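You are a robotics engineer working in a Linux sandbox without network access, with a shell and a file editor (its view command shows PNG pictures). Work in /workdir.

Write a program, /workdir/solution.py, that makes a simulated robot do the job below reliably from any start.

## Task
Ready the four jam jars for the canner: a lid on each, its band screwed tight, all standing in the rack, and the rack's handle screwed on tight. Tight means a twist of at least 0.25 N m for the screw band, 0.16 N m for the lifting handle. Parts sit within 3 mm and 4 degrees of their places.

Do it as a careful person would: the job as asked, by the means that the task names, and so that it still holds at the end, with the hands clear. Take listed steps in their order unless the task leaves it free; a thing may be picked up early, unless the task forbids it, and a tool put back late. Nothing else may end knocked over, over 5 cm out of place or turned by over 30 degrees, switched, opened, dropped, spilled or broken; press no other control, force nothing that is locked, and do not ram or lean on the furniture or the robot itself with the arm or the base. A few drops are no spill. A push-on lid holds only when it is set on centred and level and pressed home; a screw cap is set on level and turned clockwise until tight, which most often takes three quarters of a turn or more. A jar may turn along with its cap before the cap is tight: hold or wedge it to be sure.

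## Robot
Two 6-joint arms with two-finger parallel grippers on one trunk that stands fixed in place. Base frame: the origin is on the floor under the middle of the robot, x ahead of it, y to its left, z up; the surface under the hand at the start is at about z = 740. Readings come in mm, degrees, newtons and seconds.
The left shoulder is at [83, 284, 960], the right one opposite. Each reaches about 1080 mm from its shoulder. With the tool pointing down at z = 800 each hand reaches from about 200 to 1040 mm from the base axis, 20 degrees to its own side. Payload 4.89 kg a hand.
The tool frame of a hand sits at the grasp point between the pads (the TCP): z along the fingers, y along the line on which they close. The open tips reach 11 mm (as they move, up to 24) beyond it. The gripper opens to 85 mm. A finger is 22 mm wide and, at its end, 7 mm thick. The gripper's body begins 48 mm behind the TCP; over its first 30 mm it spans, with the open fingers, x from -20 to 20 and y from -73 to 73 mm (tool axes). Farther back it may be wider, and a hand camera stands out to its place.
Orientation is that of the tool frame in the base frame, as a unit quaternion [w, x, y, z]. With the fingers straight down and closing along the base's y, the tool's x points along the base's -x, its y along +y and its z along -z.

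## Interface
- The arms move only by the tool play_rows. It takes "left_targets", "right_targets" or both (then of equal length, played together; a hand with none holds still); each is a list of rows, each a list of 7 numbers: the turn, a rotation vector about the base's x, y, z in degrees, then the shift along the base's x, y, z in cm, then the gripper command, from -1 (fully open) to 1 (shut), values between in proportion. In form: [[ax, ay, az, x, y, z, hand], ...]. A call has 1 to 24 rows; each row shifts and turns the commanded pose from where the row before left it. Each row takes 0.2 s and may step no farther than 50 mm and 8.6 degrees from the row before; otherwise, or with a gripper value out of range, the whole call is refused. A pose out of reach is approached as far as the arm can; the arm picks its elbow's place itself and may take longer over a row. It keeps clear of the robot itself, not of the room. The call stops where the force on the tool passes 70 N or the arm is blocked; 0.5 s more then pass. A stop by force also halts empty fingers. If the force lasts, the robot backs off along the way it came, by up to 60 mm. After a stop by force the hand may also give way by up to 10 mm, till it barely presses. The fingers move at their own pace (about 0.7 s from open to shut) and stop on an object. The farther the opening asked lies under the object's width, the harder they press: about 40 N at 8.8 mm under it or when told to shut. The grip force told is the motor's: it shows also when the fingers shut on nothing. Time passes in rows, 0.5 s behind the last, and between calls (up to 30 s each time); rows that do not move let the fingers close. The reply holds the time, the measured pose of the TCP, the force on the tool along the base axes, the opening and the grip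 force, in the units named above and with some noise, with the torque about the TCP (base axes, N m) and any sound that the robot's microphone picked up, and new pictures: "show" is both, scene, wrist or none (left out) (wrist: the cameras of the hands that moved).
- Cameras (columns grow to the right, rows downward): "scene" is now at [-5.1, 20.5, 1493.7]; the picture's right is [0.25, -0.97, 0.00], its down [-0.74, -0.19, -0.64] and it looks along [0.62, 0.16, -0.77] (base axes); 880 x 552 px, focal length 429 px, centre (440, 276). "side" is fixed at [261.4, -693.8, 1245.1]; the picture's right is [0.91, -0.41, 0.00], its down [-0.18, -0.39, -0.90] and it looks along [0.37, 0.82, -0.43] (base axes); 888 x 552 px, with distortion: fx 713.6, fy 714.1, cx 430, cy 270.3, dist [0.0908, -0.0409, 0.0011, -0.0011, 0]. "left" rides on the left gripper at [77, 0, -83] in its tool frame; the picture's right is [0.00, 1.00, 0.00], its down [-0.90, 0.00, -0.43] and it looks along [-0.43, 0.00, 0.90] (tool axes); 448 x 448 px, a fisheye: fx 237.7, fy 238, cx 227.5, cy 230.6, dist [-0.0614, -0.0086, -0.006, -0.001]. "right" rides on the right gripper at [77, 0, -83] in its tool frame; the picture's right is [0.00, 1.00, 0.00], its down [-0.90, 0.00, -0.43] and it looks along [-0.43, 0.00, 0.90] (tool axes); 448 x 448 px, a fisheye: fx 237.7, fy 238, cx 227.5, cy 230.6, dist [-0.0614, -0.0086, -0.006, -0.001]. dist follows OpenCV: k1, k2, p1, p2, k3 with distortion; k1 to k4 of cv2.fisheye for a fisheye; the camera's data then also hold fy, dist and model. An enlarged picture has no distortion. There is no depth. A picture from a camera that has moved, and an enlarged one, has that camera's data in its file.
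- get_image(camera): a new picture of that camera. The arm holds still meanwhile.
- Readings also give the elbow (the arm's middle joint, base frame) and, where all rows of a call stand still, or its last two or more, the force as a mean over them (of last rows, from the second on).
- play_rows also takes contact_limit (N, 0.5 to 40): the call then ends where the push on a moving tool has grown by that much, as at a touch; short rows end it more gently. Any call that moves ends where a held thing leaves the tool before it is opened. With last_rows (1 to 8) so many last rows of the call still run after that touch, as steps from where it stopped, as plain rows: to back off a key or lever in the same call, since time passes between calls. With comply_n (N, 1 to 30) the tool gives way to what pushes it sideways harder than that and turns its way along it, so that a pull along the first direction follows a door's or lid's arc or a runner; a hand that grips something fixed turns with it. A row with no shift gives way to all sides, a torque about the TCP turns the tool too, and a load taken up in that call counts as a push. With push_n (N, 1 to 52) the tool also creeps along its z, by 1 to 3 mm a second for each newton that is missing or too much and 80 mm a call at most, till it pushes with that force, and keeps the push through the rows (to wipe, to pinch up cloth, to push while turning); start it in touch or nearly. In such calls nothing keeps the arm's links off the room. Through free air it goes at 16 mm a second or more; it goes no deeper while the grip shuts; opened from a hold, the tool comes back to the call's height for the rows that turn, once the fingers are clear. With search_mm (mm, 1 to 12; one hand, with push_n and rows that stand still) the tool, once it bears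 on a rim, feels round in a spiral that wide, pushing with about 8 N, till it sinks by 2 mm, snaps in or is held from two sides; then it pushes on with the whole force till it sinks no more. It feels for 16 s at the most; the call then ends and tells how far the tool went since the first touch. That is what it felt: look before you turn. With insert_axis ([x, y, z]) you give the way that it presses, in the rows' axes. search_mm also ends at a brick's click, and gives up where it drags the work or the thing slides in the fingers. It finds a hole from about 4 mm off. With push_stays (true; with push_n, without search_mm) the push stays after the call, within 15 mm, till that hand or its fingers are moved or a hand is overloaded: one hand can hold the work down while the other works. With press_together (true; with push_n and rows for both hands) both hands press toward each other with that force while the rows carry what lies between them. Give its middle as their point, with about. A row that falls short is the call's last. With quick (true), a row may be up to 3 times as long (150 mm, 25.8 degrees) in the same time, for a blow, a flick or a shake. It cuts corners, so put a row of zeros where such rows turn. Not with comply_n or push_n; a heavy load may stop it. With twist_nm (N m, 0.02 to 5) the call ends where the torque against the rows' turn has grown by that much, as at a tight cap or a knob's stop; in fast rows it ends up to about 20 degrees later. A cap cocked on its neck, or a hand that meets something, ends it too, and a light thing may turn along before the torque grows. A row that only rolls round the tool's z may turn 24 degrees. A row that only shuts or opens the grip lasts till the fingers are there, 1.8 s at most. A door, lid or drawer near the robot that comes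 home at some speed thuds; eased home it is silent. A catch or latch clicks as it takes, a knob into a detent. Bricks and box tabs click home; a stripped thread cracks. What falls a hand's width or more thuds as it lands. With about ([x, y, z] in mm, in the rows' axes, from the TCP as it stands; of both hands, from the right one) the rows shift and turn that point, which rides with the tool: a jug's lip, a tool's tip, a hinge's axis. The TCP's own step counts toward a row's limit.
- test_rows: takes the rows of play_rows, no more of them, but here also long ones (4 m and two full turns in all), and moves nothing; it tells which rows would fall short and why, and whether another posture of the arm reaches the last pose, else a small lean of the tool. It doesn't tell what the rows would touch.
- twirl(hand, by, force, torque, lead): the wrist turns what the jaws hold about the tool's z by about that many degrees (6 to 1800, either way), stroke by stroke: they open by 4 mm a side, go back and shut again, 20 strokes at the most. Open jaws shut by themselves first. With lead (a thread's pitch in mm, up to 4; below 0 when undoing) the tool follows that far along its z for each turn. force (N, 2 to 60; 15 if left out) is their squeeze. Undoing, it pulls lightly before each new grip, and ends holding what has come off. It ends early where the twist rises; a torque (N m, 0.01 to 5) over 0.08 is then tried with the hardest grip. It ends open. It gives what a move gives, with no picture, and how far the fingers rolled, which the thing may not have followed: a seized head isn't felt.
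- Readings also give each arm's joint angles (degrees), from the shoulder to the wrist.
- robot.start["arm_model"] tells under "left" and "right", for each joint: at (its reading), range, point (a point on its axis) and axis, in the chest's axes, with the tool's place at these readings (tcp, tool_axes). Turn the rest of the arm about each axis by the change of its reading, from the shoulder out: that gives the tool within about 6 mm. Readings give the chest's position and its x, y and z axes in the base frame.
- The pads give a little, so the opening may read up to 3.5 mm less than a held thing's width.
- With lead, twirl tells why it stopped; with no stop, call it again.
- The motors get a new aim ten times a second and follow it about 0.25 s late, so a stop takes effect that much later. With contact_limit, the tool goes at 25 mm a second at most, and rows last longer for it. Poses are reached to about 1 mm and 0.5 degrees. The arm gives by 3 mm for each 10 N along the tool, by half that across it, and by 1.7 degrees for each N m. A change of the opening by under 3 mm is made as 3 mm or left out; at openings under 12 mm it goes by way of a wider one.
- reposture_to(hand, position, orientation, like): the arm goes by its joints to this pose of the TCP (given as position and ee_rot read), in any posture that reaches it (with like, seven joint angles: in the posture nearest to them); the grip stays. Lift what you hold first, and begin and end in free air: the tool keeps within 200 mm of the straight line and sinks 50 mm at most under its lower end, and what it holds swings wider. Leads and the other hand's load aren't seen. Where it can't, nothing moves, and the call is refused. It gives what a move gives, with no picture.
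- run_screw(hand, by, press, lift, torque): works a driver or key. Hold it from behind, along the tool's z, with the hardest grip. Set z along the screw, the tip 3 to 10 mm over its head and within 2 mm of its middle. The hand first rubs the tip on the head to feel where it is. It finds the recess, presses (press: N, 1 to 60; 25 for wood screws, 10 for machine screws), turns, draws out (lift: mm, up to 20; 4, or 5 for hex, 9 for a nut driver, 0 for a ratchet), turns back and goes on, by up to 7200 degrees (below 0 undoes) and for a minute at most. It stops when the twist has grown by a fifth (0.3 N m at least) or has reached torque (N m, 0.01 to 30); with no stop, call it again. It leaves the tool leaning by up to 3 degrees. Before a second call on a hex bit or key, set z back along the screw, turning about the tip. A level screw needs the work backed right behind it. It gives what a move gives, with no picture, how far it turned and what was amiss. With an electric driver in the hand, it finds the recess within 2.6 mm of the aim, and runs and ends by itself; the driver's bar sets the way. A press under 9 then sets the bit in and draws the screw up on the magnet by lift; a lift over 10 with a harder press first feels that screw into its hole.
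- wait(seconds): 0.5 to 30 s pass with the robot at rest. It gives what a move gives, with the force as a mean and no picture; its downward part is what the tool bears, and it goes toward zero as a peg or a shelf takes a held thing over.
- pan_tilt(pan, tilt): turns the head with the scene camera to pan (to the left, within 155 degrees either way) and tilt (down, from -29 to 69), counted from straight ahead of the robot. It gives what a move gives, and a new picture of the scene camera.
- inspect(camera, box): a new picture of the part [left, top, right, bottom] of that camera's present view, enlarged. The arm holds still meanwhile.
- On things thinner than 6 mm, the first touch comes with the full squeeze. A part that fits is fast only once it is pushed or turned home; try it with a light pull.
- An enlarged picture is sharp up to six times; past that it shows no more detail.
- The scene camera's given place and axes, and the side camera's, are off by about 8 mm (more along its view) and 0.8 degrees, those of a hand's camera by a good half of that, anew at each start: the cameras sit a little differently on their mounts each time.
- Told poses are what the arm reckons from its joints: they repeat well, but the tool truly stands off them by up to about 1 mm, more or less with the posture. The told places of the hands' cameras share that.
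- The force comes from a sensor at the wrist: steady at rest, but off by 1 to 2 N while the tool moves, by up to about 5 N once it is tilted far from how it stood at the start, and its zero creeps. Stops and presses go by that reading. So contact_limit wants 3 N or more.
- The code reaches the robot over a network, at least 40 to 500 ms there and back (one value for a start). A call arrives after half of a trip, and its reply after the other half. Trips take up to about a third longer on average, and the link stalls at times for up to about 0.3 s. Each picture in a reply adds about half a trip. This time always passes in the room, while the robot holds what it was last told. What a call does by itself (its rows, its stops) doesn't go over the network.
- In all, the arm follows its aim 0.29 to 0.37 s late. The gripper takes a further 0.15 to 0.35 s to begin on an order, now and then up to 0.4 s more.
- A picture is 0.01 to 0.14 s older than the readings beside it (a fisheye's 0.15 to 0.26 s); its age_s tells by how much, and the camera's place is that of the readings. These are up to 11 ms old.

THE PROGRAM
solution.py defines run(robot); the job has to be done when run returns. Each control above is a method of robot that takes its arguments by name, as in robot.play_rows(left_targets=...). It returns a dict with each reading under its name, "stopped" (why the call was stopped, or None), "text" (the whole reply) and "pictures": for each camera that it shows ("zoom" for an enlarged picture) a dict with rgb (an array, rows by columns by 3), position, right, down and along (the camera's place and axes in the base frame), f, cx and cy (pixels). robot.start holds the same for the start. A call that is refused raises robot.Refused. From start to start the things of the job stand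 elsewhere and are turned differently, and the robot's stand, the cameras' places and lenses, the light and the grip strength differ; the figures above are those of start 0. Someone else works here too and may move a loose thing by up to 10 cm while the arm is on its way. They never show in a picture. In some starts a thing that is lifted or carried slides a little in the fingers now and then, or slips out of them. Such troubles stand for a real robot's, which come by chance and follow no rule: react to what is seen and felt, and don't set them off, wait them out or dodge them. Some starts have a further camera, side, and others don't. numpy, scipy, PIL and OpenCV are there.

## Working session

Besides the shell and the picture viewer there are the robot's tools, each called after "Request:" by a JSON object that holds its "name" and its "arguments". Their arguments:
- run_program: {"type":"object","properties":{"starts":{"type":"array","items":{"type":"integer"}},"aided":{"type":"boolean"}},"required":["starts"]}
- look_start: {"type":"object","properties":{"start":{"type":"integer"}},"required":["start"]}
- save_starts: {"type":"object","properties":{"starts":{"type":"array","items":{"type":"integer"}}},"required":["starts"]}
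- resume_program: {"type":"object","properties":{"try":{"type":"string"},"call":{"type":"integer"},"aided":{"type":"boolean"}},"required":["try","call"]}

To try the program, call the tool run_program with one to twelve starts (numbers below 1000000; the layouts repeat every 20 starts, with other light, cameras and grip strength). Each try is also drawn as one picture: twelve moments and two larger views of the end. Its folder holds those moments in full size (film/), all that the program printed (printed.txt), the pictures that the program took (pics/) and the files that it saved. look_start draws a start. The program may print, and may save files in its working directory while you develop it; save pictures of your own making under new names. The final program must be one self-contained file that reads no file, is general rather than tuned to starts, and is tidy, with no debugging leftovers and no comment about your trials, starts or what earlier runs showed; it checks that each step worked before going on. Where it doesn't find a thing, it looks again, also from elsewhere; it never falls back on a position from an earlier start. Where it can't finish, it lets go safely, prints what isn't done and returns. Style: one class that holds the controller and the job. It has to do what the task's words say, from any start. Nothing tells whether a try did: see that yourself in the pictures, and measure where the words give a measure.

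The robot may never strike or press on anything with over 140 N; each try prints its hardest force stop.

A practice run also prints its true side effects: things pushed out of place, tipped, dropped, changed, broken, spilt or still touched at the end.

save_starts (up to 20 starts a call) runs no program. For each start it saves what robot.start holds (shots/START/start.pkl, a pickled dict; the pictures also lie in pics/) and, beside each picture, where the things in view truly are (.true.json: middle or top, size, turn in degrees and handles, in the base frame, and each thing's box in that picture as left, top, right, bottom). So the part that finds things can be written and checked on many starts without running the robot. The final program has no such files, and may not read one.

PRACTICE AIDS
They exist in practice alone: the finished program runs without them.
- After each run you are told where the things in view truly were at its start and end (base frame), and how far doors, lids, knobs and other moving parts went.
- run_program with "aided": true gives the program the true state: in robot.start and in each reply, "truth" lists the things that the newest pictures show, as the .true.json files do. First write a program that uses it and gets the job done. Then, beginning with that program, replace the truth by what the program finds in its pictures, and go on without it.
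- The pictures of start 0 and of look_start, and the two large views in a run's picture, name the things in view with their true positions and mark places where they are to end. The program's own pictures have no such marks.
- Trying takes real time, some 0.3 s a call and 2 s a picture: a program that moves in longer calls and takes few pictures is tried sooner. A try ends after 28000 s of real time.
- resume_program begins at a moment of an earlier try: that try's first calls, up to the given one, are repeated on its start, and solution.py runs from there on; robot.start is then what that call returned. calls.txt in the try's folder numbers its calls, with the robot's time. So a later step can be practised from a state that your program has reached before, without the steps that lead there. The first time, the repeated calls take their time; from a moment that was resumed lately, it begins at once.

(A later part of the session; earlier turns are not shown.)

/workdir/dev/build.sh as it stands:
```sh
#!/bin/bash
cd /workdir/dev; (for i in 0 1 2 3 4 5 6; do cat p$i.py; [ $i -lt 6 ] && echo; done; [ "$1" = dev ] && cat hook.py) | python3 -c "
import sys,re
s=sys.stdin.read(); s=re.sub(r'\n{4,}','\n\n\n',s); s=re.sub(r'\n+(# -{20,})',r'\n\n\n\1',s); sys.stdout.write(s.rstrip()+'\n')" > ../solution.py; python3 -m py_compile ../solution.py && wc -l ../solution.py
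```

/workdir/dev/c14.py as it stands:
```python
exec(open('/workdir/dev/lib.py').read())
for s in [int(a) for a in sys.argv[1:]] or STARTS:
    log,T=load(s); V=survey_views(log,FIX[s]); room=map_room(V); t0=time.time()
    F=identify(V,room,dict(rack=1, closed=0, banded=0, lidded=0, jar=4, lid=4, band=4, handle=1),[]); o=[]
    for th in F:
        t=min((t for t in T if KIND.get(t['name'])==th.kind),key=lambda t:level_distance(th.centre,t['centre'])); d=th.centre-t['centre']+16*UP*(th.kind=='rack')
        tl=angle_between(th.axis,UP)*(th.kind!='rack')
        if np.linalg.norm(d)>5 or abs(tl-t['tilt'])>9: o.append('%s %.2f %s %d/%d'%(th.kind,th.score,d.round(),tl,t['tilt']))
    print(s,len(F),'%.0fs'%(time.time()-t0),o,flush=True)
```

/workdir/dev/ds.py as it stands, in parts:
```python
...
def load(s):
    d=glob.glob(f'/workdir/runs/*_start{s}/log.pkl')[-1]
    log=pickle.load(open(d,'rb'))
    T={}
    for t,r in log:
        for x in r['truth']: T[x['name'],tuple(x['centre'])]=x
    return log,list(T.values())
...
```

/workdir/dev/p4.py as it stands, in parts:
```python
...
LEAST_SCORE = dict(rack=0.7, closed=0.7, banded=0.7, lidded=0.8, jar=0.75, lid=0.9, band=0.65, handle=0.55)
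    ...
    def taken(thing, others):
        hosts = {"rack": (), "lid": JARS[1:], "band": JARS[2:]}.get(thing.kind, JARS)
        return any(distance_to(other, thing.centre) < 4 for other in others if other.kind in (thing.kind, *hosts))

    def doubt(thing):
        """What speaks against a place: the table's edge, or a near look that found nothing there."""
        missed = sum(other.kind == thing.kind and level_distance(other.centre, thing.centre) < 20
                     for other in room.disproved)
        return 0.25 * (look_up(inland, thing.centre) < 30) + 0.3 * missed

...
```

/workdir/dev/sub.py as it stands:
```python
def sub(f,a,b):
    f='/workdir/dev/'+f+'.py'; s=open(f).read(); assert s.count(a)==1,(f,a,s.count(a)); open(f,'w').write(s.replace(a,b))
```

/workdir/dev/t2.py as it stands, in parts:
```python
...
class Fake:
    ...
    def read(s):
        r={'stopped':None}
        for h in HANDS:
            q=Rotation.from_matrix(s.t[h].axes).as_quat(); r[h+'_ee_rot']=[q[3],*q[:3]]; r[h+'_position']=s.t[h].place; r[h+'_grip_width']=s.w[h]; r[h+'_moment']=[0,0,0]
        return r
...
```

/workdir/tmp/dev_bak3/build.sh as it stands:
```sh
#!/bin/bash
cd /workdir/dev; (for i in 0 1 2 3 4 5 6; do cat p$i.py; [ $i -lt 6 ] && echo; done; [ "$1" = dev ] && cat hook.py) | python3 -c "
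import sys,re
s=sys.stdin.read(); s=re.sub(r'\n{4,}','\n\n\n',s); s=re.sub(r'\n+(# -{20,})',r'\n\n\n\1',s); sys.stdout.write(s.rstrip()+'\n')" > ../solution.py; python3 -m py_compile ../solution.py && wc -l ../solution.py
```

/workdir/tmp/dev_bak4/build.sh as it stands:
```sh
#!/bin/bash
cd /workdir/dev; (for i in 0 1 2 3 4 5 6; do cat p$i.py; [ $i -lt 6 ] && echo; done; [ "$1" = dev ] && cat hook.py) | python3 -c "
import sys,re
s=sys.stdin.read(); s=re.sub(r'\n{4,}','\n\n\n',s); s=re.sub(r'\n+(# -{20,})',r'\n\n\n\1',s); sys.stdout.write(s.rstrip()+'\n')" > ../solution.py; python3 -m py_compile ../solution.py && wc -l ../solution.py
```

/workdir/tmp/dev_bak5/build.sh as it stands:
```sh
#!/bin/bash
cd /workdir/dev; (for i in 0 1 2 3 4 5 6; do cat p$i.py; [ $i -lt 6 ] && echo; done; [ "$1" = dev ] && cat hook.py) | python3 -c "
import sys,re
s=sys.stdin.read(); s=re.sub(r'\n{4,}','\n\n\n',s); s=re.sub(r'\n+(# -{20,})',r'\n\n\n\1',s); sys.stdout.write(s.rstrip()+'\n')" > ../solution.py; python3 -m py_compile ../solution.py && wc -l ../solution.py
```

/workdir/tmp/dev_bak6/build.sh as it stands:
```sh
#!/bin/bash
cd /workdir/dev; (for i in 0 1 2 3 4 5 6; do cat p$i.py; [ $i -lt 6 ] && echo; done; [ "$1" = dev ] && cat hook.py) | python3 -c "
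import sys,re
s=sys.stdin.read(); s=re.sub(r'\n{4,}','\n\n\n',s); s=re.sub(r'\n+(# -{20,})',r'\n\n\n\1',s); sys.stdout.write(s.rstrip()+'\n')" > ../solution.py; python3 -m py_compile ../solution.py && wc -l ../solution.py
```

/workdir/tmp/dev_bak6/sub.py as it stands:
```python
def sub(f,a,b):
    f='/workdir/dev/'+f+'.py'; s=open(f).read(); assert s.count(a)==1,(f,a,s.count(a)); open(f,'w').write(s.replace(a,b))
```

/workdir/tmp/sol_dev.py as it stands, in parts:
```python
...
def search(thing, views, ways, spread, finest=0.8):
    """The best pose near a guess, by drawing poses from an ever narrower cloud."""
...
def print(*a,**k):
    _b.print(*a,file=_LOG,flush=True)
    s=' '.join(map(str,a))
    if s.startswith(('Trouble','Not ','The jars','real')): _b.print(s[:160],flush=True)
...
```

```bash
cd /workdir; sed -n 1400,1790p solution.py
```

```text
                if worth.max() > 0:
                    options.append((worth.max() - 0.2 * tilt_of(goal), goal, one_of(tools, np.argmax(worth))))
            if options:
                return max(options, key=lambda option: option[0])[1:]
        raise RuntimeError(f"there is no room to put the {NAMES[self.load[hand].kind]} down")

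    def lower(self, hand, goal, tool, above, past):
        """Lower the load onto its goal until it touches; how far above the goal that was."""
        load = self.load[hand]
        axes = align(tool.axes @ load.axis, goal.axis) @ tool.axes
        seat = frame(goal.centre - axes @ load.centre, axes)
        self.travel(hand, shifted(seat, above * UP))
        self.settle(hand, shifted(seat, above * UP))
        self.line(hand, shifted(seat, -past * UP), 2.5, contact_limit=7 if load.kind in JARS else 4)
        return self.tool(hand).place[2] - seat.place[2]

    def leave(self, hand, goal):
        """Let go of the load at its goal and see how it has come to rest."""
        grip = self.load[hand].grip
        self.things.append(goal)
        self.back_out(hand, grip)
        self.opening[hand] = 85.0
        self.hover(hand, shifted(self.tool(hand), -65 * self.tool(hand).axes[:, 2]))
        self.look(hand, goal)

    def put_down(self, hand, goals):
        """Put the load on the table at one of the goals."""
        goal, tool = self.aim(hand, goals)
        if goal.kind in ("handle", "lid", "band"):
            self.hover(hand, shifted(tool, 40 * UP))
            self.look_at_load(hand)
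        self.lower(hand, goal, tool, 36 if goal.kind in JARS else 25, 12)
        self.leave(hand, goal)

    def resting_places(self, kind, without=None, tilt=0):
        """Poses for a thing on free spots of the table, away from the station."""
        spots = free_spots(self.room, self.obstacles(without))
        if self.station is not None:
            spots.sort(key=lambda spot: -min(level_distance(spot, self.station), 170))
        axes = heading(np.arange(0, 360, 90)) if tilt == 90 else [UP * np.cos(np.radians(tilt))]
        return [pose(kind, spot + lowest(kind, axis) * UP, axis) for spot in spots[:6 // len(axes)] for axis in axes]

    def turn_over(self, giver, kind):
        """Pass a load that is upside down to the other hand, which puts it down the right way up."""
        taker, held, grip = OTHER[giver], self.load[giver].grip, GRIPS[kind][0]
        shown = pose(kind, [560, 100 * SIDE[giver], 1140], heading(-120 * SIDE[giver]) + 0.55 * UP)
        gives, takes = grasps(shown, held, held.leans, ROLLS), grasps(shown, grip, [0], ROLLS + 90)
        ease = sum(np.minimum(arm.margin, 25) - 0.02 * np.abs(arm.roll)
                   for arm in (posture(giver, gives), posture(taker, takes)))
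        self.park(giver)
        gaps = self.gaps(giver, shifted(gives, -(held.back + 70) * shown.axis))
        index = next((i for i in np.argsort(-ease) if gaps[i] > 15 and self.route(giver, one_of(gives, i))), None)
        if index is None:
            raise RuntimeError(f"there is no room to turn the {kind} over")
        self.travel(giver, one_of(gives, index))
        self.opening[taker] = 85.0
        self.view_point(taker, grip, one_of(takes, index))
        self.take(taker, shown, grip, 0, one_of(takes, index))
        self.back_out(giver, held)
        self.line(giver, shifted(self.tool(giver), -70 * shown.axis), 14)
        self.park(giver)
        self.put_down(taker, self.resting_places(kind))

    def move_away(self, things):
        """Move one of the things to a free spot, upright if that can be done; False if none can be taken."""
        for tilt in (0, 90):
            for thing in things:
                flat = thing.kind in ("lid", "band")
                if flat and tilt_of(thing) > 110:
                    hand = not tilt and self.fetch([thing], [thing])
                    if hand:
                        self.turn_over(hand, thing.kind)
                        return True
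                elif not (flat and tilt):
                    goals = self.resting_places(thing.kind, thing, tilt)
                    hand = goals and self.fetch([thing], goals)
                    if hand:
                        self.put_down(hand, goals)
                        return True
        return False

    def set_aside(self, things):
        """Put one of the things where it is easier to take, or else clear away what stands next to it."""
        if self.move_away(things):
            return
        self.examine(things[0])
        beside = [other for other in self.things if other.kind != "rack" and not self.racked(other)
                  and level_distance(other.centre, things[0].centre) < 125]
        if not self.move_away(sorted(beside, key=lambda other: level_distance(other.centre, things[0].centre))):
            raise RuntimeError(f"the {NAMES[things[0].kind]} cannot be reached")

    def bring(self, things, support, goals):
        """Fetch one of the things and hold it over its goal on the support, which is looked at anew.

        Gives the hand, the goal and the tool's pose there; None if a thing had to be set aside first.
        """
        hand = self.fetch(things, goals(), support)
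        if not hand:
            return self.set_aside(things)
        goal, tool = self.aim(hand, goals(), support)
        lift = 110 if support.kind == "rack" else 45
        self.hover(hand, shifted(tool, lift * UP - 48 * unit(tool.axes[:, 0] * [1, 1, 0])))
        self.look(hand, support)
        if tilt_of(support) > 5:
            raise RuntimeError("the jar does not stand upright")
        self.look_at_load(hand)
        return hand, min(goals(), key=lambda other: level_distance(other.centre, goal.centre)), tool

    # ------------------------------------------------------------ screwing

    def twist(self, hand):
        return self.readings[hand + "_moment"][2]

    def screw(self, hand, part, grip, start, sweep):
        """Turn what the hand grips clockwise, stroke by stroke, until it is tight; it ends let go."""
        thread, turned, snug, effort = THREADS[part.kind], 0.0, False, 0.0
        length = 360 * thread.depth / thread.pitch
        while turned < length + 900:
            zero, twist, first = self.twist(hand), 0.0, posture(hand, self.tool(hand)).roll
            left = sweep
            while left > 2 and effort < 1:
                about = ((part.centre - self.tool(hand).place) * [1, 1, 0]).tolist()
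                if snug:
                    self.play(hand, [[0, 0, -1, 0, 0, 0]] * (2 if twist < 0.3 * thread.tight else 1),
                              push_n=thread.push / 2, about=about)
                else:
                    # The last part of the thread is taken slowly, so as not to run into its end.
                    easy = length - 40 - (turned + sweep - left)
                    stretch, pace = (min(left, easy), 8) if easy > 8 else (left, 3)
                    count = int(1 + stretch / pace)
                    snug = self.play(hand, [[0, 0, -stretch / count, 0, 0, 0]] * count, push_n=thread.push,
                                     twist_nm=thread.snug, about=about)
                twist = self.twist(hand) - zero
                # Where the pads slip before the full twist, a lesser one that lasts is enough.
                effort += 1 if twist >= thread.tight else 0.4 * max(twist / thread.tight - 0.6, 0)
                left = sweep - abs(posture(hand, self.tool(hand)).roll - first)
            self.load[hand] = None
            if effort >= 1:
                return self.back_out(hand, grip)
            turned, snug = turned + sweep - left, snug and twist > 0.5 * thread.snug
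            self.grip(hand, grip.width + 12)
            self.roll(hand, sweep - left)
            self.settle(hand, shifted(start, -min(turned / 360 * thread.pitch, thread.depth) * UP))
            self.shut(hand, grip)
        raise RuntimeError(f"the {part.kind} does not get tight")

    def take_to_screw(self, hand, part, support):
        """Look at a part that sits on its thread, take it where the stroke is widest, and screw it tight."""
        grip = GRIPS[part.kind][0]

        def stroke():
            start, sweep = widest_sweep(hand, pose(part.kind, part.centre), grip, self.room,
                                        self.obstacles(part, support), self.tool(OTHER[hand]))
            if sweep < 40:
                raise RuntimeError(f"there is no room to turn the {part.kind}")
            return start, sweep

        self.opening[hand] = 85.0
        self.view_point(hand, grip, stroke()[0])
        self.look(hand, part)
        start, sweep = stroke()
        self.close_on(hand, grip, start)
        self.screw(hand, part, grip, start, sweep)

    # ------------------------------------------------------------ the steps of the job

    def choose_station(self, others):
        """Find a free spot at which both hands can work on a jar; the last one if it still serves."""
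        for spot in ([] if self.station is None else [self.station]) + free_spots(self.room, others):
            if (all(level_distance(spot, other.centre) > 100 for other in others)
                    and plan_hold(pose("jar", spot + 41 * UP), self.room, others)):
                self.station = spot
                return
        raise RuntimeError("there is no room to work on a jar")

    def to_station(self, jars):
        """Stand one of the jars at the station."""
        self.choose_station(self.obstacles(*jars) if len(jars) == 1 else self.obstacles())
        goal = pose(jars[0].kind, self.station + 41 * UP)
        hand = self.fetch(jars, [goal])
        if hand:
            self.put_down(hand, [goal])
        else:
            self.set_aside(jars)

    def put_on(self, jar, kind, height, becomes):
        """Set a lid or a band on the jar."""
        parts = self.all(kind)
        parts = [part for part in parts if np.linalg.norm(part.centre - jar.centre - height * UP) < 35] or parts
        brought = self.bring(parts, jar, lambda: [pose(kind, jar.centre + height * UP)])
        if not brought:
            return
        hand, goal, tool = brought
        self.lower(hand, goal, tool, 12 if kind == "lid" else 18, 2)
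        self.leave(hand, goal)
        offset = goal.centre - jar.centre - height * UP
        if np.hypot(*offset[:2]) < 2.5 and -3.5 < offset[2] < 2.2 and tilt_of(goal) < 3.5:
            self.things = [thing for thing in self.things if thing is not goal]
            self.recount([jar.kind, kind], [becomes])
            jar.kind = becomes

    def tighten(self, jar):
        """One hand holds the jar from the side while the other screws its band down."""
        stood = jar.centre.copy()
        hold = plan_hold(pose("jar", stood), self.room, self.obstacles(jar))
        if not hold:
            return self.to_station([jar])
        holder, worker = hold.hand, OTHER[hold.hand]
        self.park(worker)
        self.opening[holder] = 85.0
        self.view_point(holder, HOLD, hold.tool)
        self.look(holder, jar)
        if np.linalg.norm(jar.centre - stood) > 6:
            return
        self.close_on(holder, HOLD, shifted(hold.tool, jar.centre - stood))
        band = pose("band", jar.centre + BAND_REST * UP)
        self.take_to_screw(worker, band, jar)
        self.opening[worker] = 85.0
        self.hover(worker, shifted(self.tool(worker), 65 * UP))
        band.centre[2] = jar.centre[2] + BAND_SEAT
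        self.look(worker, band)
        self.back_out(holder, HOLD)
        if band.centre[2] > jar.centre[2] + BAND_SEAT + 3 or tilt_of(band) > 4:
            raise RuntimeError("the band is stuck before its seat")
        self.recount(["banded"], ["closed"])
        jar.kind = "closed"
        jar.centre[:2] = band.centre[:2]

    def racked(self, jar):
        return tilt_of(jar) < 12 and any(
            np.linalg.norm(ring_places(rack) - jar.centre, axis=1).min() < 12 for rack in self.all("rack"))

    def to_rack(self, jars, rack):
        def goals():
            racked = [jar for jar in self.all("closed") if self.racked(jar)]
            return [pose("closed", place) for place in ring_places(rack)
                    if all(level_distance(jar.centre, place) > 30 for jar in racked)]

        brought = self.bring(jars, rack, goals)
        if brought:
            hand, goal, tool = brought
            if self.lower(hand, goal, tool, 36, 6) > 10:
                raise RuntimeError("the jar does not go into its ring")
            self.leave(hand, goal)

    def on_stud(self, handle):
        return tilt_of(handle) < 12 and any(
            level_distance(handle.centre, rack.centre) < 15 for rack in self.all("rack"))

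    def find_stud(self, hand, handle, start):
        """Lower the handle onto the stud; where it lands on top, lift it and try a little aside."""
        above, star = 20, np.arange(0, 360, 60)
        for asides in ([0 * UP], 1.5 * heading(star), 2.6 * heading(star + 30), 3 * heading(star)):
            for aside in asides:
                if self.lower(hand, pose("handle", handle.centre + aside), start, above, 3) < 4:
                    return
                self.line(hand, shifted(self.tool(hand), 4 * UP), 4)
                above = 13
            self.look_at_load(hand)
        raise RuntimeError("the handle does not go onto the stud")

    def fit_handle(self, handle, rack):
        """Set the handle on the rack's stud and screw it tight."""
        grip = GRIPS["handle"][0]
        if tilt_of(handle) > 12:
            return self.set_aside([handle])
        if self.on_stud(handle):
            hand = min(HANDS, key=lambda hand: level_distance(rack.centre, shoulder(hand)))
            self.park(OTHER[hand])
            self.take_to_screw(hand, handle, rack)
        else:
            brought = self.bring([handle], rack, lambda: [pose("handle", rack.centre + HANDLE_REST * UP)])
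            if not brought:
                return
            hand, handle, _ = brought
            start, sweep = widest_sweep(hand, handle, grip, self.room, self.obstacles(), self.tool(OTHER[hand]))
            if sweep < 40:
                raise RuntimeError("there is no room to turn the handle")
            self.find_stud(hand, handle, start)
            self.things.append(handle)
            self.screw(hand, handle, grip, start, sweep)
        self.opening[hand] = 85.0
        self.hover(hand, shifted(self.tool(hand), 65 * UP))
        handle.centre[2] = rack.centre[2] + HANDLE_SEAT
        self.look(hand, handle)
        if not self.on_stud(handle) or abs(handle.centre[2] - rack.centre[2] - HANDLE_SEAT) > 5:
            raise RuntimeError("the handle is not on its seat")
        self.handle_tight = True

    def step(self):
        """Do the next thing that the job needs; False when nothing is left that can be done."""
        rack, handles, self.aims = next(iter(self.all("rack")), None), self.all("handle"), {}
        on_rack = [thing for thing in self.all("jar", "handle", "band", "lid") if rack
                   and distance_to(rack, np.vstack(rims(thing)) * [1, 1, 0] + TABLE * UP).min() < 6
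                   and not (thing.kind == "handle" and self.on_stud(thing))]
        loose = [jar for jar in self.all("closed") if not self.racked(jar)]
        ready = [jar for jar in self.all("jar") if self.station is not None
                 and level_distance(jar.centre, self.station) < 25 and tilt_of(jar) < 10]
        if self.station is None:
            self.choose_station(self.obstacles())
        elif on_rack:
            self.set_aside(on_rack)
        elif loose and rack:
            self.to_rack(loose, rack)
        elif self.all("banded"):
            self.tighten(self.all("banded")[0])
        elif self.all("lidded") and self.all("band"):
            self.put_on(self.all("lidded")[0], "band", BAND_REST, "banded")
        elif ready and self.all("lid"):
            self.put_on(ready[0], "lid", LID_SEAT, "lidded")
        elif self.all("jar") and self.all("lid"):
            self.to_station(self.all("jar"))
        elif handles and rack and self.wanted["closed"] == 4 and not self.handle_tight:
            self.fit_handle(handles[0], rack)
        else:
            return False
        return True

    def let_go(self, hand):
        """Put down or release whatever the hand has, and draw it back."""
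        load, tool = self.load[hand], self.tool(hand)
        if load and load.stuck:
            bottom = min(points[:, 2].min() for points in rims(self.carried(hand)))
            self.line(hand, shifted(tool, (TABLE - bottom) * UP), 5, contact_limit=5)
            self.back_out(hand, load.grip)
        elif load:
            load.stuck = True
            self.line(hand, shifted(tool, 30 * UP), 9)
            tilt = 90 * round(angle_between(load.stood, UP) / 90)
            self.put_down(hand, self.resting_places(load.kind) + self.resting_places(load.kind, tilt=tilt) * bool(tilt))
        elif tool.place[2] < TABLE + 170:
            self.grip(hand, max(self.opening[hand], self.width(hand) + 12))
            self.line(hand, shifted(tool, -60 * tool.axes[:, 2]), 10, contact_limit=15)

    def clear_hands(self):
        for action in (self.let_go, self.park):
            for hand in sorted(HANDS, key=lambda hand: self.tool(hand).axes[2, 2]):
                action(hand)

    def undone(self):
        notes = [fault for kind, fault in FAULTS.items() for _ in range(self.wanted[kind])]
        racked = [jar for jar in self.all("closed") if self.racked(jar)]
        if len(racked) < 4:
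            notes.append(f"only {len(racked)} of the jars stand closed in the rack")
        if not self.handle_tight:
            notes.append("the handle is not screwed on")
        return notes

    def go_on(self):
        """Take step after step, as long as they bring the job forward."""
        idle, before = 0, self.undone()
        while self.step():
            idle, before = (idle + 1) * (self.undone() == before), self.undone()
            if idle > 7:
                raise RuntimeError("the work does not get on")

    def work(self):
        """Do the job; after a trouble, free the hands, look the table over and go on."""
        searches = 0
        for attempt in range(16):
            try:
                if attempt:
                    self.clear_hands()
                self.take_stock()
                self.go_on()
            except Exception as trouble:
                print("Trouble:", trouble)
                self.room.failed += self.aims.values()
                self.aims = {}
                continue
            searches += 1
            if not self.undone() or searches == 3:
                break
            print("Not found:", ", ".join(NAMES[kind] for kind in self.missing()))
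        for _ in range(3):
            try:
                self.clear_hands()
                break
            except Exception as trouble:
                print("Trouble:", trouble)
        print("Not done: " + "; ".join(self.undone()) if self.undone() else "The jars are ready for the canner.")


def run(robot):
    Canner(robot).work()
```

```bash
cd /workdir; cat > tmp/ed.py <<'EOF'
import sys; sys.path.insert(0,'dev')
from sub import sub
sub('p4','''    def lead(thing):
        """How much better a find is than it has to be; one that is sunk in the table or lacks its gold loses."""
''','''    def merit(thing):
        """The score of a find; one that is sunk in the table or lacks its gold loses."""
''')
sub('p4','''        return thing.score - LEAST_SCORE[thing.kind] - 0.5 * (sunk + bare)
''','''        return thing.score - 0.5 * (sunk + bare)
''')
sub('p4','''        for option in sorted(options, key=lambda thing: doubt(thing) - lead(thing) - LEAST_SCORE[thing.kind]
                             - 0.2 * thing.confirmed):
            count = sum(other.kind == option.kind for other in found)
            if count < wanted[option.kind] and lead(option) + 0.2 * option.confirmed > 0 and not taken(option, found):
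                option.weak = lead(option) - doubt(option) < 0.15
''','''        for option in sorted(options, key=lambda thing: doubt(thing) - merit(thing) - 0.2 * thing.confirmed):
            lead, count = merit(option) - LEAST_SCORE[option.kind], sum(other.kind == option.kind for other in found)
            if count < wanted[option.kind] and lead + 0.2 * option.confirmed > 0 and not taken(option, found):
                option.weak = lead - doubt(option) < 0.15
''')
sub('p4','''now.stayed and lead(now) - doubt(now) > 0.3)''','''now.stayed and merit(now) - doubt(now) > LEAST_SCORE[now.kind] + 0.3)''')
EOF
python3 tmp/ed.py; dev/build.sh; (time python3 dev/t2.py > tmp/t2.out 2>&1) 2>&1 | grep real & (time python3 dev/c14.py 101 105 106 107 110 112 > tmp/c14.out 2>&1) 2>&1 | grep real; wait; tail -40 tmp/t2.out | cut -c1-220; cat tmp/c14.out | cut -c1-200 | tail -50
```

```text
1783 ../solution.py
real	3m21.446s
Still running in the background as job /tmp/bash_jobs.1000/d9460e1eba6a (pid 21633).
```

```bash
cd /workdir; cat tmp/c14.out | cut -c1-200 | tail -50; cat tmp/t2.out | cut -c1-200 | tail -30; cat dev/t2.py
```

```text
101 14 30s []
105 14 33s []
106 14 29s ['jar 1.49 [ 2.  3. -5.] 4/0', 'jar 1.38 [ 3.  1. -6.] 3/0', 'band 0.90 [ 0. -0.  1.] 9/0', 'handle 1.07 [ 2. -1. -5.] 0/0']
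107 14 33s []
110 14 34s []
112 14 30s []
# offline planning check on true layouts, with a kinematic fake robot
exec(open('/workdir/dev/lib.py').read())
exec(compile(open('/workdir/dev/p6.py').read(),'p6.py','exec'))
W=pickle.load(open('/workdir/tmp/world.pkl','rb')); RES=pickle.load(open('/workdir/tmp/res.pkl','rb'))
class Fake:
    Refused=KeyboardInterrupt
    def __init__(s):
        s.t={'left':frame([600,374,1083],DOWN),'right':frame([537,-160,1088],DOWN)}; s.w=dict.fromkeys(HANDS,85.); s.clock=0; s.start=s.read(); s.m=0
    def read(s):
        r={'stopped':None}
        for h in HANDS:
            q=Rotation.from_matrix(s.t[h].axes).as_quat(); r[h+'_ee_rot']=[q[3],*q[:3]]; r[h+'_position']=s.t[h].place; r[h+'_grip_width']=s.w[h]; r[h+'_moment']=[0,0,0]
        return r
    def play_rows(s,**k):
        h='left' if 'left_targets' in k else 'right'; rows=np.array(k[h+'_targets'])
        for r in rows:
            assert np.linalg.norm(r[3:6])<=5 and (np.linalg.norm(r[:3])<=8.6 or not r[3:6].any())
            s.t[h]=frame(s.t[h].place+10*r[3:6],turn(r[:3])@s.t[h].axes)
            if posture(h,s.t[h]).margin<-4: print('   LIMIT',h,s.t[h].place,posture(h,s.t[h]).margin)
            s.clock+=max(.2,np.linalg.norm(r[3:6])*10/25*('contact_limit' in k))
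        s.clock+=.8
        if not s.c.load[h]: s.w[h]=(1-rows[-1,6])*42.5
        return s.read()
class C(Canner):
    def look(s,h,t): pass
    def look_at_load(s,h): pass
    def fit_load(s,h,*a): return s.load[h]
    def zoom(s,*a): pass
    def shut(s,h,g): s.opening[h]=g.shut; s.robot.w[h]=g.width; s.readings.update(s.robot.read())
    def screw(s,h,p,g,st,sw): print('sweep',sw,end=' '); s.back_out(h,g)
    def lower(s,h,goal,tool,a,p):
        r=Canner.lower(s,h,goal,tool,a,0); return 0
    def close_on(s,h,g,t):
        print('[%s w%d tilt%d]'%(h[0],g.width,angle_between(t.axes[:,2],-UP)),end=' '); Canner.close_on(s,h,g,t)
    def set_aside(s,t): print('ASIDE',t[0].kind,end=' '); return Canner.set_aside(s,t)
for st in [int(a) for a in sys.argv[1:]] or STARTS:
    log,T=load(st); room=map_room(survey_views(log,FIX[st])); f=Fake(); c=C(f); f.c=c; c.room=room; t0=time.time()
    th=[]
    for x in sorted(RES[st],key=lambda x:-x.score):
        if not any(o.kind==x.kind and level_distance(o.centre,x.centre)<30 for o in th):
            t=min((t for t in T if KIND.get(t['name'])==x.kind),key=lambda t:level_distance(x.centre,t['centre']))
            if x.kind!='rack':
                x.centre=np.array(t['centre'])
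                if t['tilt']<2: x.axis=UP
            th.append(x)
    for t in T:
        if t['name']=='jar lid' and not any(o.kind=='lid' and level_distance(o.centre,t['centre'])<30 for o in th): th.append(pose('lid',t['centre']))
    if os.environ.get('FLIP'):
        for k,dy in (('lid',-120),('band',150)):
            x=[o for o in th if o.kind==k][0]; sp=free_spots(room,th)[0]; x.axis=-UP; x.centre=sp+[30,dy,lowest(k,-UP)]
    c.things=th; c.posts=[pose('post',l.centre) for l in c.all('lid')]
    print('START',st,len(th))
    try:
        n=0
        while c.step() and n<40: n+=1; print('|',end=' ')
        c.clear_hands()
    except RuntimeError as e:
        import traceback; print('FAIL',e,[ (x.name,x.lineno) for x in traceback.extract_tb(e.__traceback__)])
    print('\n  ',c.undone(),'station',c.station,'sim %.0f cpu %.0f'%(f.clock,time.time()-t0))
    if os.environ.get('DBG'):
        print([(t.kind,t.centre.round()) for t in c.things]); print(free_spots(room,c.obstacles())); print([g.centre for g in c.resting_places('lid')])
        im=np.dstack([room.table*80+room.bare*120]*3).astype(np.uint8)
        for t in c.obstacles(): cv2.circle(im,tuple(((t.centre[:2]-ROOM[0])/CELL).astype(int)[::-1].tolist()),7,(0,0,255),1)
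        for t in free_spots(room,c.obstacles()): cv2.circle(im,tuple(((t[:2]-ROOM[0])/CELL).astype(int)[::-1].tolist()),3,(0,255,0),1)
        cv2.imwrite('/workdir/tmp/a.png',cv2.resize(im[::-1,::-1],None,fx=2,fy=2))
```

```bash
cd /workdir; ps aux | grep t2.py | head -3; sleep 120; cat tmp/t2.out | cut -c1-260
```

```text
agent    21701  0.0  0.0   4320  2608 ?        S    16:04   0:00 grep t2.py
```

```bash
cd /workdir; sleep 60; cat tmp/t2.out | cut -c1-260; kill -INT 21654; sleep 2; cat tmp/t2.out | cut -c1-300
```

```text
(no output)
```

```bash
cd /workdir; ps aux | grep t2.py | head -2; pkill -f dev/t2.py; sleep 1; (timeout 200 python3 -u dev/t2.py 101 > tmp/t2a.out 2>&1 &  timeout 200 python3 -u dev/t2.py 105 > tmp/t2b.out 2>&1; wait); cat tmp/t2a.out tmp/t2b.out | cut -c1-900
```

```text
agent    21745  0.0  0.0   4320  2636 ?        S    16:07   0:00 grep t2.py
START 101 14
| [l w56 tilt0] | [r w48 tilt0] | [r w57 tilt0] | [l w56 tilt80] [r w57 tilt0] sweep 295 | [l w57 tilt0] | [l w56 tilt0] | [r w48 tilt0] | [r w57 tilt0] | [l w56 tilt80] [r w57 tilt0] sweep 295 | [l w57 tilt0] | [l w56 tilt0] | [r w48 tilt0] | [l w57 tilt0] | [l w56 tilt80] [r w57 tilt0] sweep 295 | [l w57 tilt0] | [l w56 tilt20] | [r w48 tilt7] | [l w57 tilt0] | [l w56 tilt80] [r w57 tilt0] sweep 295 | [l w57 tilt0] | [r w32 tilt0] sweep 295 | 
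   [] station [304.  -2. 740.] sim 547 cpu 72
START 105 14
| [l w56 tilt0] | [r w48 tilt0] | [r w57 tilt0] | [r w56 tilt80] [l w57 tilt0] sweep 295 | [r w57 tilt0] | [l w56 tilt0] | [r w48 tilt0] | [l w57 tilt0] | [r w56 tilt80] [l w57 tilt0] sweep 295 | [r w57 tilt0] | [l w56 tilt41] | [r w48 tilt0] | [l w57 tilt0] | [r w56 tilt80] [l w57 tilt0] sweep 295 | [r w57 tilt0] | [l w56 tilt19] | [r w48 tilt0] | [r w57 tilt0] | [r w56 tilt80] [l w57 tilt0] sweep 295 | [r w57 tilt0] | ASIDE handle [r w10 tilt2] | ASIDE handle [l w10 tilt25] | [l w32 tilt0] sweep 295 | 
   [] station [400. -38. 740.] sim 590 cpu 77
```

```bash
cd /workdir; cat dev/hook.py; cat dev/stats.py; ls runs | tail -12; ls runs/029_start282; cat runs/029_start282/printed.txt | tail -20 | cut -c1-250
```

```text
# ---- dev hook
import time as _time, pickle as _pickle, traceback as _tb
np.set_printoptions(precision=1, suppress=True, linewidth=220)
_K={'jam jar':JARS,'jar lid':('lid',),'screw band':('band',),'lifting handle':('handle',),'canning rack':('rack',)}
class _Limit(BaseException): pass
_META=[]; _N=[0]; _CALLS=[]; _LIMIT=2400
def _d(t): return '%s%s t%.0f s%.2f'%(t.kind,t.centre,angle_between(t.axis,UP) if t.kind!='rack' else 0,t.score)
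def _err(c,t):
    T=[x for x in c.readings.get('truth',[]) if t.kind in _K.get(x['name'],())]
    if not T: return ''
    x=min(T,key=lambda x:np.linalg.norm(np.array(x['centre'])-t.centre))
    return ' ERR%s/t%s'%(t.centre-x['centre']+16*UP*(t.kind=='rack'),x.get('tilt'))
def _p(c,*a): print('%4.0f #%d'%(c.readings['clock'],_N[0]),*a,flush=True)
def _wrap(name,after=None,before=None):
    f=getattr(Canner,name)
    def g(c,*a,**k):
        if before: before(c,*a,**k)
        r=f(c,*a,**k)
        if after: after(c,r,*a,**k)
        return r
    setattr(Canner,name,g)
def _call(c,r,control,**k):
    _N[0]+=1
    _CALLS.append((control,{a:(np.float32(b) if 'targets' in a else b) for a,b in k.items()},{a:b for a,b in r.items() if a not in ('pictures','text','truth')}))
    if c.readings['clock']>_LIMIT: raise _Limit()
    if r.get('stopped') and 'asked' not in r['stopped']: _p(c,'   STOP',r['stopped'][:230])
    for l in r['text'].split('\n'):
        if 'sound' in l or 'heard' in l or 'thud' in l: _p(c,'   SOUND',l[:160])
_wrap('call',_call)
_loc=locate; _S=[]
def locate(t,v):
    r=_loc(t,v); _S.append(r); return r
def _look(c,r,h,t): _p(c,'  look',h[0],_d(_S[-1]),'d',t.centre-c._b,'n%d'%len(_S),_err(c,t))
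def _blook(c,h,t): c._b=t.centre.copy(); _S.clear()
_wrap('look',_look,_blook)
def _zoom(c,v,h,t,behind=(),grow=14):
    _META.append(dict(n=_N[0],hand=h,thing=vars(t).copy(),tool=vars(c.tool(h)),width=c.width(h),fix=c.fix[h],wood=c.wood[h],behind=[vars(b).copy() for b in behind],pic={k:x for k,x in c.readings['pictures']['zoom'].items() if k!='rgb'},truth=c.readings.get('truth')))
_wrap('zoom',_zoom)
_L=[]
_wrap('fit_load',lambda c,r,*a:_L.append(r))
def _bl(c,h): _L.clear(); c._e=c.carried(h); c._s=c.load[h].seen
def _terr(c,h,t):
    T=[x for x in c.readings.get('truth',[]) if t.kind in _K.get(x['name'],())]
    if not T: return ''
    x=min(T,key=lambda x:np.linalg.norm(np.array(x['centre'])-t.centre))
    return ' TRUE%s/t%s'%((x['centre']-t.centre)@c.tool(h).axes,x.get('tilt'))
def _al(c,r,h):
    f=c.load[h].seen if c.load[h].seen is not c._s else _L[0]
    _p(c,'  load',h[0],f.kind,'slide',f.centre-c._s.centre,'%.1fdeg s%.2f/%.2f'%(angle_between(f.axis,c._s.axis),c._s.score,f.score),'USED' if c.load[h].seen is f else '',['%.2f'%x.score for x in _L],_terr(c,h,c._e))
_wrap('look_at_load',_al,_bl)
_wrap('take',lambda c,r,h,*a:_p(c,'  ref',c.load[h].seen.centre-c.load[h].centre,'%.1fdeg s%.2f'%(angle_between(c.load[h].seen.axis,c.load[h].axis),c.load[h].seen.score),_terr(c,h,c.carried(h))))
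_wrap('lower',lambda c,r,h,g,*a:_p(c,'  lower',h[0],g.kind,'%.1f'%r,'F',c.readings[h+'_wrist_force'],'touch' if c.readings['stopped'] else 'NO TOUCH'))
_wrap('close_on',lambda c,r,h,g,t:_p(c,'  grip',h[0],'w',c.width(h),'tilt %.0f'%angle_between(t.axes[:,2],-UP),'off',(c.tool(h).place-t.place)@t.axes,'F',c.readings[h+'_wrist_force']))
_wrap('calibrate',lambda c,r,h,v:_p(c,'calib',h,c.fix[h].round(2).tolist()))
_wrap('take_stock',lambda c,r:_p(c,'stock','missing',c.missing(),'\n     '+'\n     '.join(_d(t) for t in c.things)))
for _n in ('to_station','put_on','tighten','to_rack','fit_handle','set_aside','turn_over','examine'):
    _wrap(_n,None,lambda c,*a,_n=_n:_p(c,_n.upper(),a[1] if _n=='put_on' else ''))
def _play(c,r,h,m,**k):
    if 'push_n' in k: _p(c,'    turn %.0f'%sum(x[2] for x in m),'roll %.0f'%posture(h,c.tool(h)).roll,'M',c.twist(h),'p',c.tool(h).place,'F',c.readings[h+'_wrist_force'],'stop' if r else '')
_wrap('play',_play)
_step=Canner.step
def _st(c):
    try: return _step(c)
    except Exception as e:
        _p(c,'RAISED',type(e).__name__,[(x.name,x.lineno) for x in _tb.extract_tb(e.__traceback__) if x.name not in('g','_st')],[_d(s) for s in _S]); raise
Canner.step=_st
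import builtins as _b
_LOG=open('log.txt','w')
def print(*a,**k):
    _b.print(*a,file=_LOG,flush=True)
    s=' '.join(map(str,a))
    if s.startswith(('Trouble','Not ','The jars','real')): _b.print(s[:160],flush=True)
def run(robot):
    c=Canner(robot); t0=_time.time()
    try: c.work()
    except _Limit: print('Not done: dev limit')
    finally:
        import resource
        _pickle.dump(_META,open('meta.pkl','wb')); _pickle.dump(dict(calls=_CALLS,room=c.room),open('calls.pkl','wb'))
        print('real %.0f s, cpu %.0f, clock %.0f, MB %.0f'%(_time.time()-t0,_time.process_time(),c.readings['clock'],resource.getrusage(0).ru_maxrss/1e3))
import sys,re,glob,numpy as np
for d in sorted(sum((glob.glob(f'/workdir/runs/{r}*') for r in sys.argv[1:]),[])):
    L=open(d+'/log.txt').read().split('\n'); tq=[]; taps=0; cur=None; zero=None
    mins={}
    for i,l in enumerate(L):
        if '    turn' in l:
            M=float(re.search(r'M (\S+)',l)[1]); cur=M
        elif cur is not None and 'look' in l: tq.append(cur); cur=None
        if re.search('lower . handle',l): taps+=1
    low=[float(re.search(r'lower . \w+ (\S+)',l)[1]) for l in L if re.search('lower . (lid|band|closed|jar)',l)]
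    print(d[-12:],'M',tq,'taps',taps,'lower %.1f..%.1f'%(min(low),max(low)),'NOTOUCH' *any('NO TOUCH' in l for l in L),[l[:150] for l in L if 'SOUND' in l or 'STOP' in l][:4])
028_start269
028_start270
028_start272
028_start277
029_start280
029_start282
029_start283
029_start285
029_start286
029_start287
029_start290
029_start292
calls.pkl
calls.txt
film
film.png
log.txt
meta.pkl
pics
printed.txt
solution.py
Trouble: test drop of the lid
Trouble: test drop of the closed
Trouble: test drop of the closed
Trouble: test drop of the jar
Trouble: test drop of the closed
Trouble: test drop of the handle
The jars are ready for the canner.
real 2442 s, cpu 261, clock 1882, MB 437
```

```bash
cd /workdir; python3 dev/stats.py 029 | cut -c1-200; python3 - <<'EOF'
import pickle,re,numpy as np,glob
for d in sorted(glob.glob('runs/029*')):
    L=open(d+'/log.txt').read().split('\n'); seq=[];out=[]
    for l in L:
        if '    turn' in l:
            M=float(re.search(r'M (\S+)',l)[1]); z=float(re.search(r'p \[(.*?)\]',l)[1].split()[2]); seq.append((M,z))
        elif seq and 'look' in l:
            out.append('z%.0f>%.0f n%d M%s'%(seq[0][1],seq[-1][1],len(seq),[m for m,_ in seq[-4:]])); seq=[]
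    print(d[-3:]); [print('   ',o) for o in out]
m=pickle.load(open('runs/029_start282/meta.pkl','rb'))
for t in m[-1]['truth'][:20]: print(t)
EOF
```

```text
029_start280 M [0.62, 0.57, 0.5, 0.55] taps 0 lower -0.9..1.6  [' 419 #220    SOUND heard: thud', ' 876 #473    SOUND heard: thud', '1626 #883    SOUND heard: thud']
029_start282 M [0.64, 0.51, 0.58, 0.65, 0.29] taps 1 lower -4.0..2.1 NOTOUCH [' 201 #91    SOUND heard: thud', ' 830 #402    SOUND heard: thud', '1692 #845    SOUND heard: thud']
029_start283 M [0.52, 0.51, 0.54, 0.6, 0.27] taps 1 lower -0.6..1.2  []
029_start285 M [0.52, 0.52, 0.48] taps 0 lower -12.2..23.6 NOTOUCH ['1441 #671    SOUND heard: thud', '1443 #672    SOUND heard: crash, thud, thud', '2014 #908    SOUND heard: thud']
029_start286 M [0.47, 0.5, 0.54, 0.55, 0.35] taps 2 lower -0.9..2.9 NOTOUCH []
029_start287 M [0.67, 0.58, 0.51, 0.62, 0.29] taps 3 lower -0.8..35.0  ['2406 #1174    SOUND heard: thud']
029_start290 M [0.49, 0.59, 0.59, 0.5, 0.3] taps 1 lower -0.8..1.9 NOTOUCH [' 628 #337    SOUND heard: thud']
029_start292 M [0.5, 0.53, 0.51, 0.59, 0.29] taps 1 lower -0.9..1.8  [' 417 #226    STOP stopped in row 7 (right hand): the held thing left the tool; the commanded pose is now the measured one', '1698
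280
    z838>835 n9 M[0.29, 0.46, 0.36, 0.62]
    z838>836 n8 M[0.11, 0.15, 0.39, 0.57]
    z838>834 n6 M[-0.18, 0.4, 0.2, 0.5]
    z837>835 n7 M[0.16, 0.28, 0.47, 0.55]
282
    z837>831 n21 M[0.45, 0.43, 0.43, 0.64]
    z836>834 n9 M[0.24, 0.41, 0.19, 0.51]
    z836>833 n9 M[0.27, 0.44, 0.45, 0.58]
    z836>833 n12 M[0.37, 0.42, 0.38, 0.65]
    z890>887 n27 M[0.3, 0.3, 0.29, 0.29]
283
    z836>829 n20 M[0.38, 0.4, 0.47, 0.52]
    z835>833 n9 M[0.42, 0.44, 0.37, 0.51]
    z836>834 n11 M[0.41, 0.33, 0.42, 0.54]
    z835>828 n25 M[0.33, 0.43, 0.47, 0.6]
    z891>887 n27 M[0.2, 0.29, 0.27, 0.27]
285
    z838>832 n24 M[0.26, 0.33, 0.42, 0.52]
    z838>834 n9 M[0.35, 0.32, 0.36, 0.52]
    z837>833 n10 M[0.21, 0.42, 0.33, 0.48]
286
    z836>833 n9 M[0.15, 0.32, 0.4, 0.47]
    z837>832 n20 M[0.12, 0.13, 0.41, 0.5]
    z837>834 n7 M[0.16, 0.16, 0.48, 0.54]
    z838>832 n23 M[0.23, 0.32, 0.5, 0.55]
    z890>888 n26 M[0.31, 0.33, 0.35, 0.35]
287
    z838>834 n11 M[0.4, 0.44, 0.43, 0.67]
    z838>832 n17 M[0.36, 0.37, 0.43, 0.58]
    z838>833 n15 M[0.36, 0.32, 0.43, 0.51]
    z838>832 n15 M[0.23, 0.28, 0.32, 0.62]
    z890>888 n23 M[0.29, 0.31, 0.31, 0.29]
290
    z838>834 n6 M[-0.12, 0.2, 0.16, 0.49]
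    z837>834 n10 M[0.37, 0.41, 0.29, 0.59]
    z838>831 n22 M[0.16, 0.09, 0.14, 0.59]
    z837>831 n18 M[0.44, 0.44, 0.25, 0.5]
    z890>887 n19 M[0.27, 0.26, 0.28, 0.3]
292
    z836>831 n16 M[0.35, 0.43, 0.43, 0.5]
    z836>834 n9 M[0.16, 0.39, 0.41, 0.53]
    z835>830 n9 M[0.34, 0.43, 0.46, 0.51]
    z836>833 n7 M[0.33, 0.42, 0.34, 0.59]
    z890>887 n26 M[0.29, 0.29, 0.29, 0.29]
{'name': 'canning rack', 'centre': [598.0, 112.0, 756.0], 'size': [170.0, 170.0, 33.0], 'yaw': -14.0, 'tilt': 0, 'foot_top_z': [740.0, 773.0]}
{'name': 'jam jar', 'centre': [542.0, 79.0, 789.0], 'size': [56.0, 56.0, 82.0], 'yaw': -166.0, 'tilt': 0, 'foot_top_z': [748.0, 830.0]}
{'name': 'jar lid', 'centre': [543.0, 78.0, 830.0], 'size': [49.0, 49.0, 10.0], 'yaw': -39.0, 'tilt': 0, 'foot_top_z': [825.0, 835.0]}
{'name': 'jam jar', 'centre': [653.0, 145.0, 789.0], 'size': [56.0, 56.0, 82.0], 'yaw': 178.0, 'tilt': 0, 'foot_top_z': [748.0, 830.0]}
{'name': 'jar lid', 'centre': [566.0, 168.0, 830.0], 'size': [49.0, 49.0, 10.0], 'yaw': 28.0, 'tilt': 0, 'foot_top_z': [825.0, 835.0]}
{'name': 'jam jar', 'centre': [631.0, 57.0, 789.0], 'size': [56.0, 56.0, 82.0], 'yaw': 67.0, 'tilt': 0, 'foot_top_z': [748.0, 830.0]}
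{'name': 'jar lid', 'centre': [653.0, 145.0, 830.0], 'size': [49.0, 49.0, 10.0], 'yaw': -62.0, 'tilt': 0, 'foot_top_z': [825.0, 835.0]}
{'name': 'jam jar', 'centre': [566.0, 169.0, 789.0], 'size': [56.0, 56.0, 82.0], 'yaw': -131.0, 'tilt': 0, 'foot_top_z': [748.0, 830.0]}
{'name': 'jar lid', 'centre': [632.0, 56.0, 830.0], 'size': [49.0, 49.0, 10.0], 'yaw': -100.0, 'tilt': 0, 'foot_top_z': [825.0, 835.0]}
{'name': 'screw band', 'centre': [542.0, 79.0, 828.0], 'size': [57.0, 57.0, 18.0], 'yaw': -172.0, 'tilt': 0, 'foot_top_z': [819.0, 837.0]}
{'name': 'screw band', 'centre': [631.0, 57.0, 828.0], 'size': [57.0, 57.0, 18.0], 'yaw': -3.0, 'tilt': 0, 'foot_top_z': [819.0, 837.0]}
{'name': 'screw band', 'centre': [566.0, 169.0, 828.0], 'size': [57.0, 57.0, 18.0], 'yaw': -65.0, 'tilt': 0, 'foot_top_z': [819.0, 837.0]}
{'name': 'screw band', 'centre': [653.0, 145.0, 828.0], 'size': [57.0, 57.0, 18.0], 'yaw': -59.0, 'tilt': 0, 'foot_top_z': [819.0, 837.0]}
{'name': 'lifting handle', 'centre': [598.0, 112.0, 822.0], 'size': [32.0, 32.0, 123.0], 'yaw': -105.0, 'tilt': 0, 'foot_top_z': [760.0, 883.0]}
{'name': 'canning leaflet', 'centre': [942.0, 140.0, 873.0], 'size': [420.0, 193.0, 265.0], 'yaw': -90.0, 'tilt': 0, 'foot_top_z': [740.0, 1005.0]}
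{'name': 'jar board', 'centre': [662.0, 448.0, 744.0], 'size': [345.0, 320.0, 9.0], 'yaw': -93.0, 'tilt': 0, 'foot_top_z': [740.0, 749.0]}
```

```bash
cd /workdir; dev/build.sh; cp solution.py tmp/sol_final1.py; awk 'length>120' solution.py | wc -l; grep -c "hook" solution.py
```

```text
1783 ../solution.py
0
0
```

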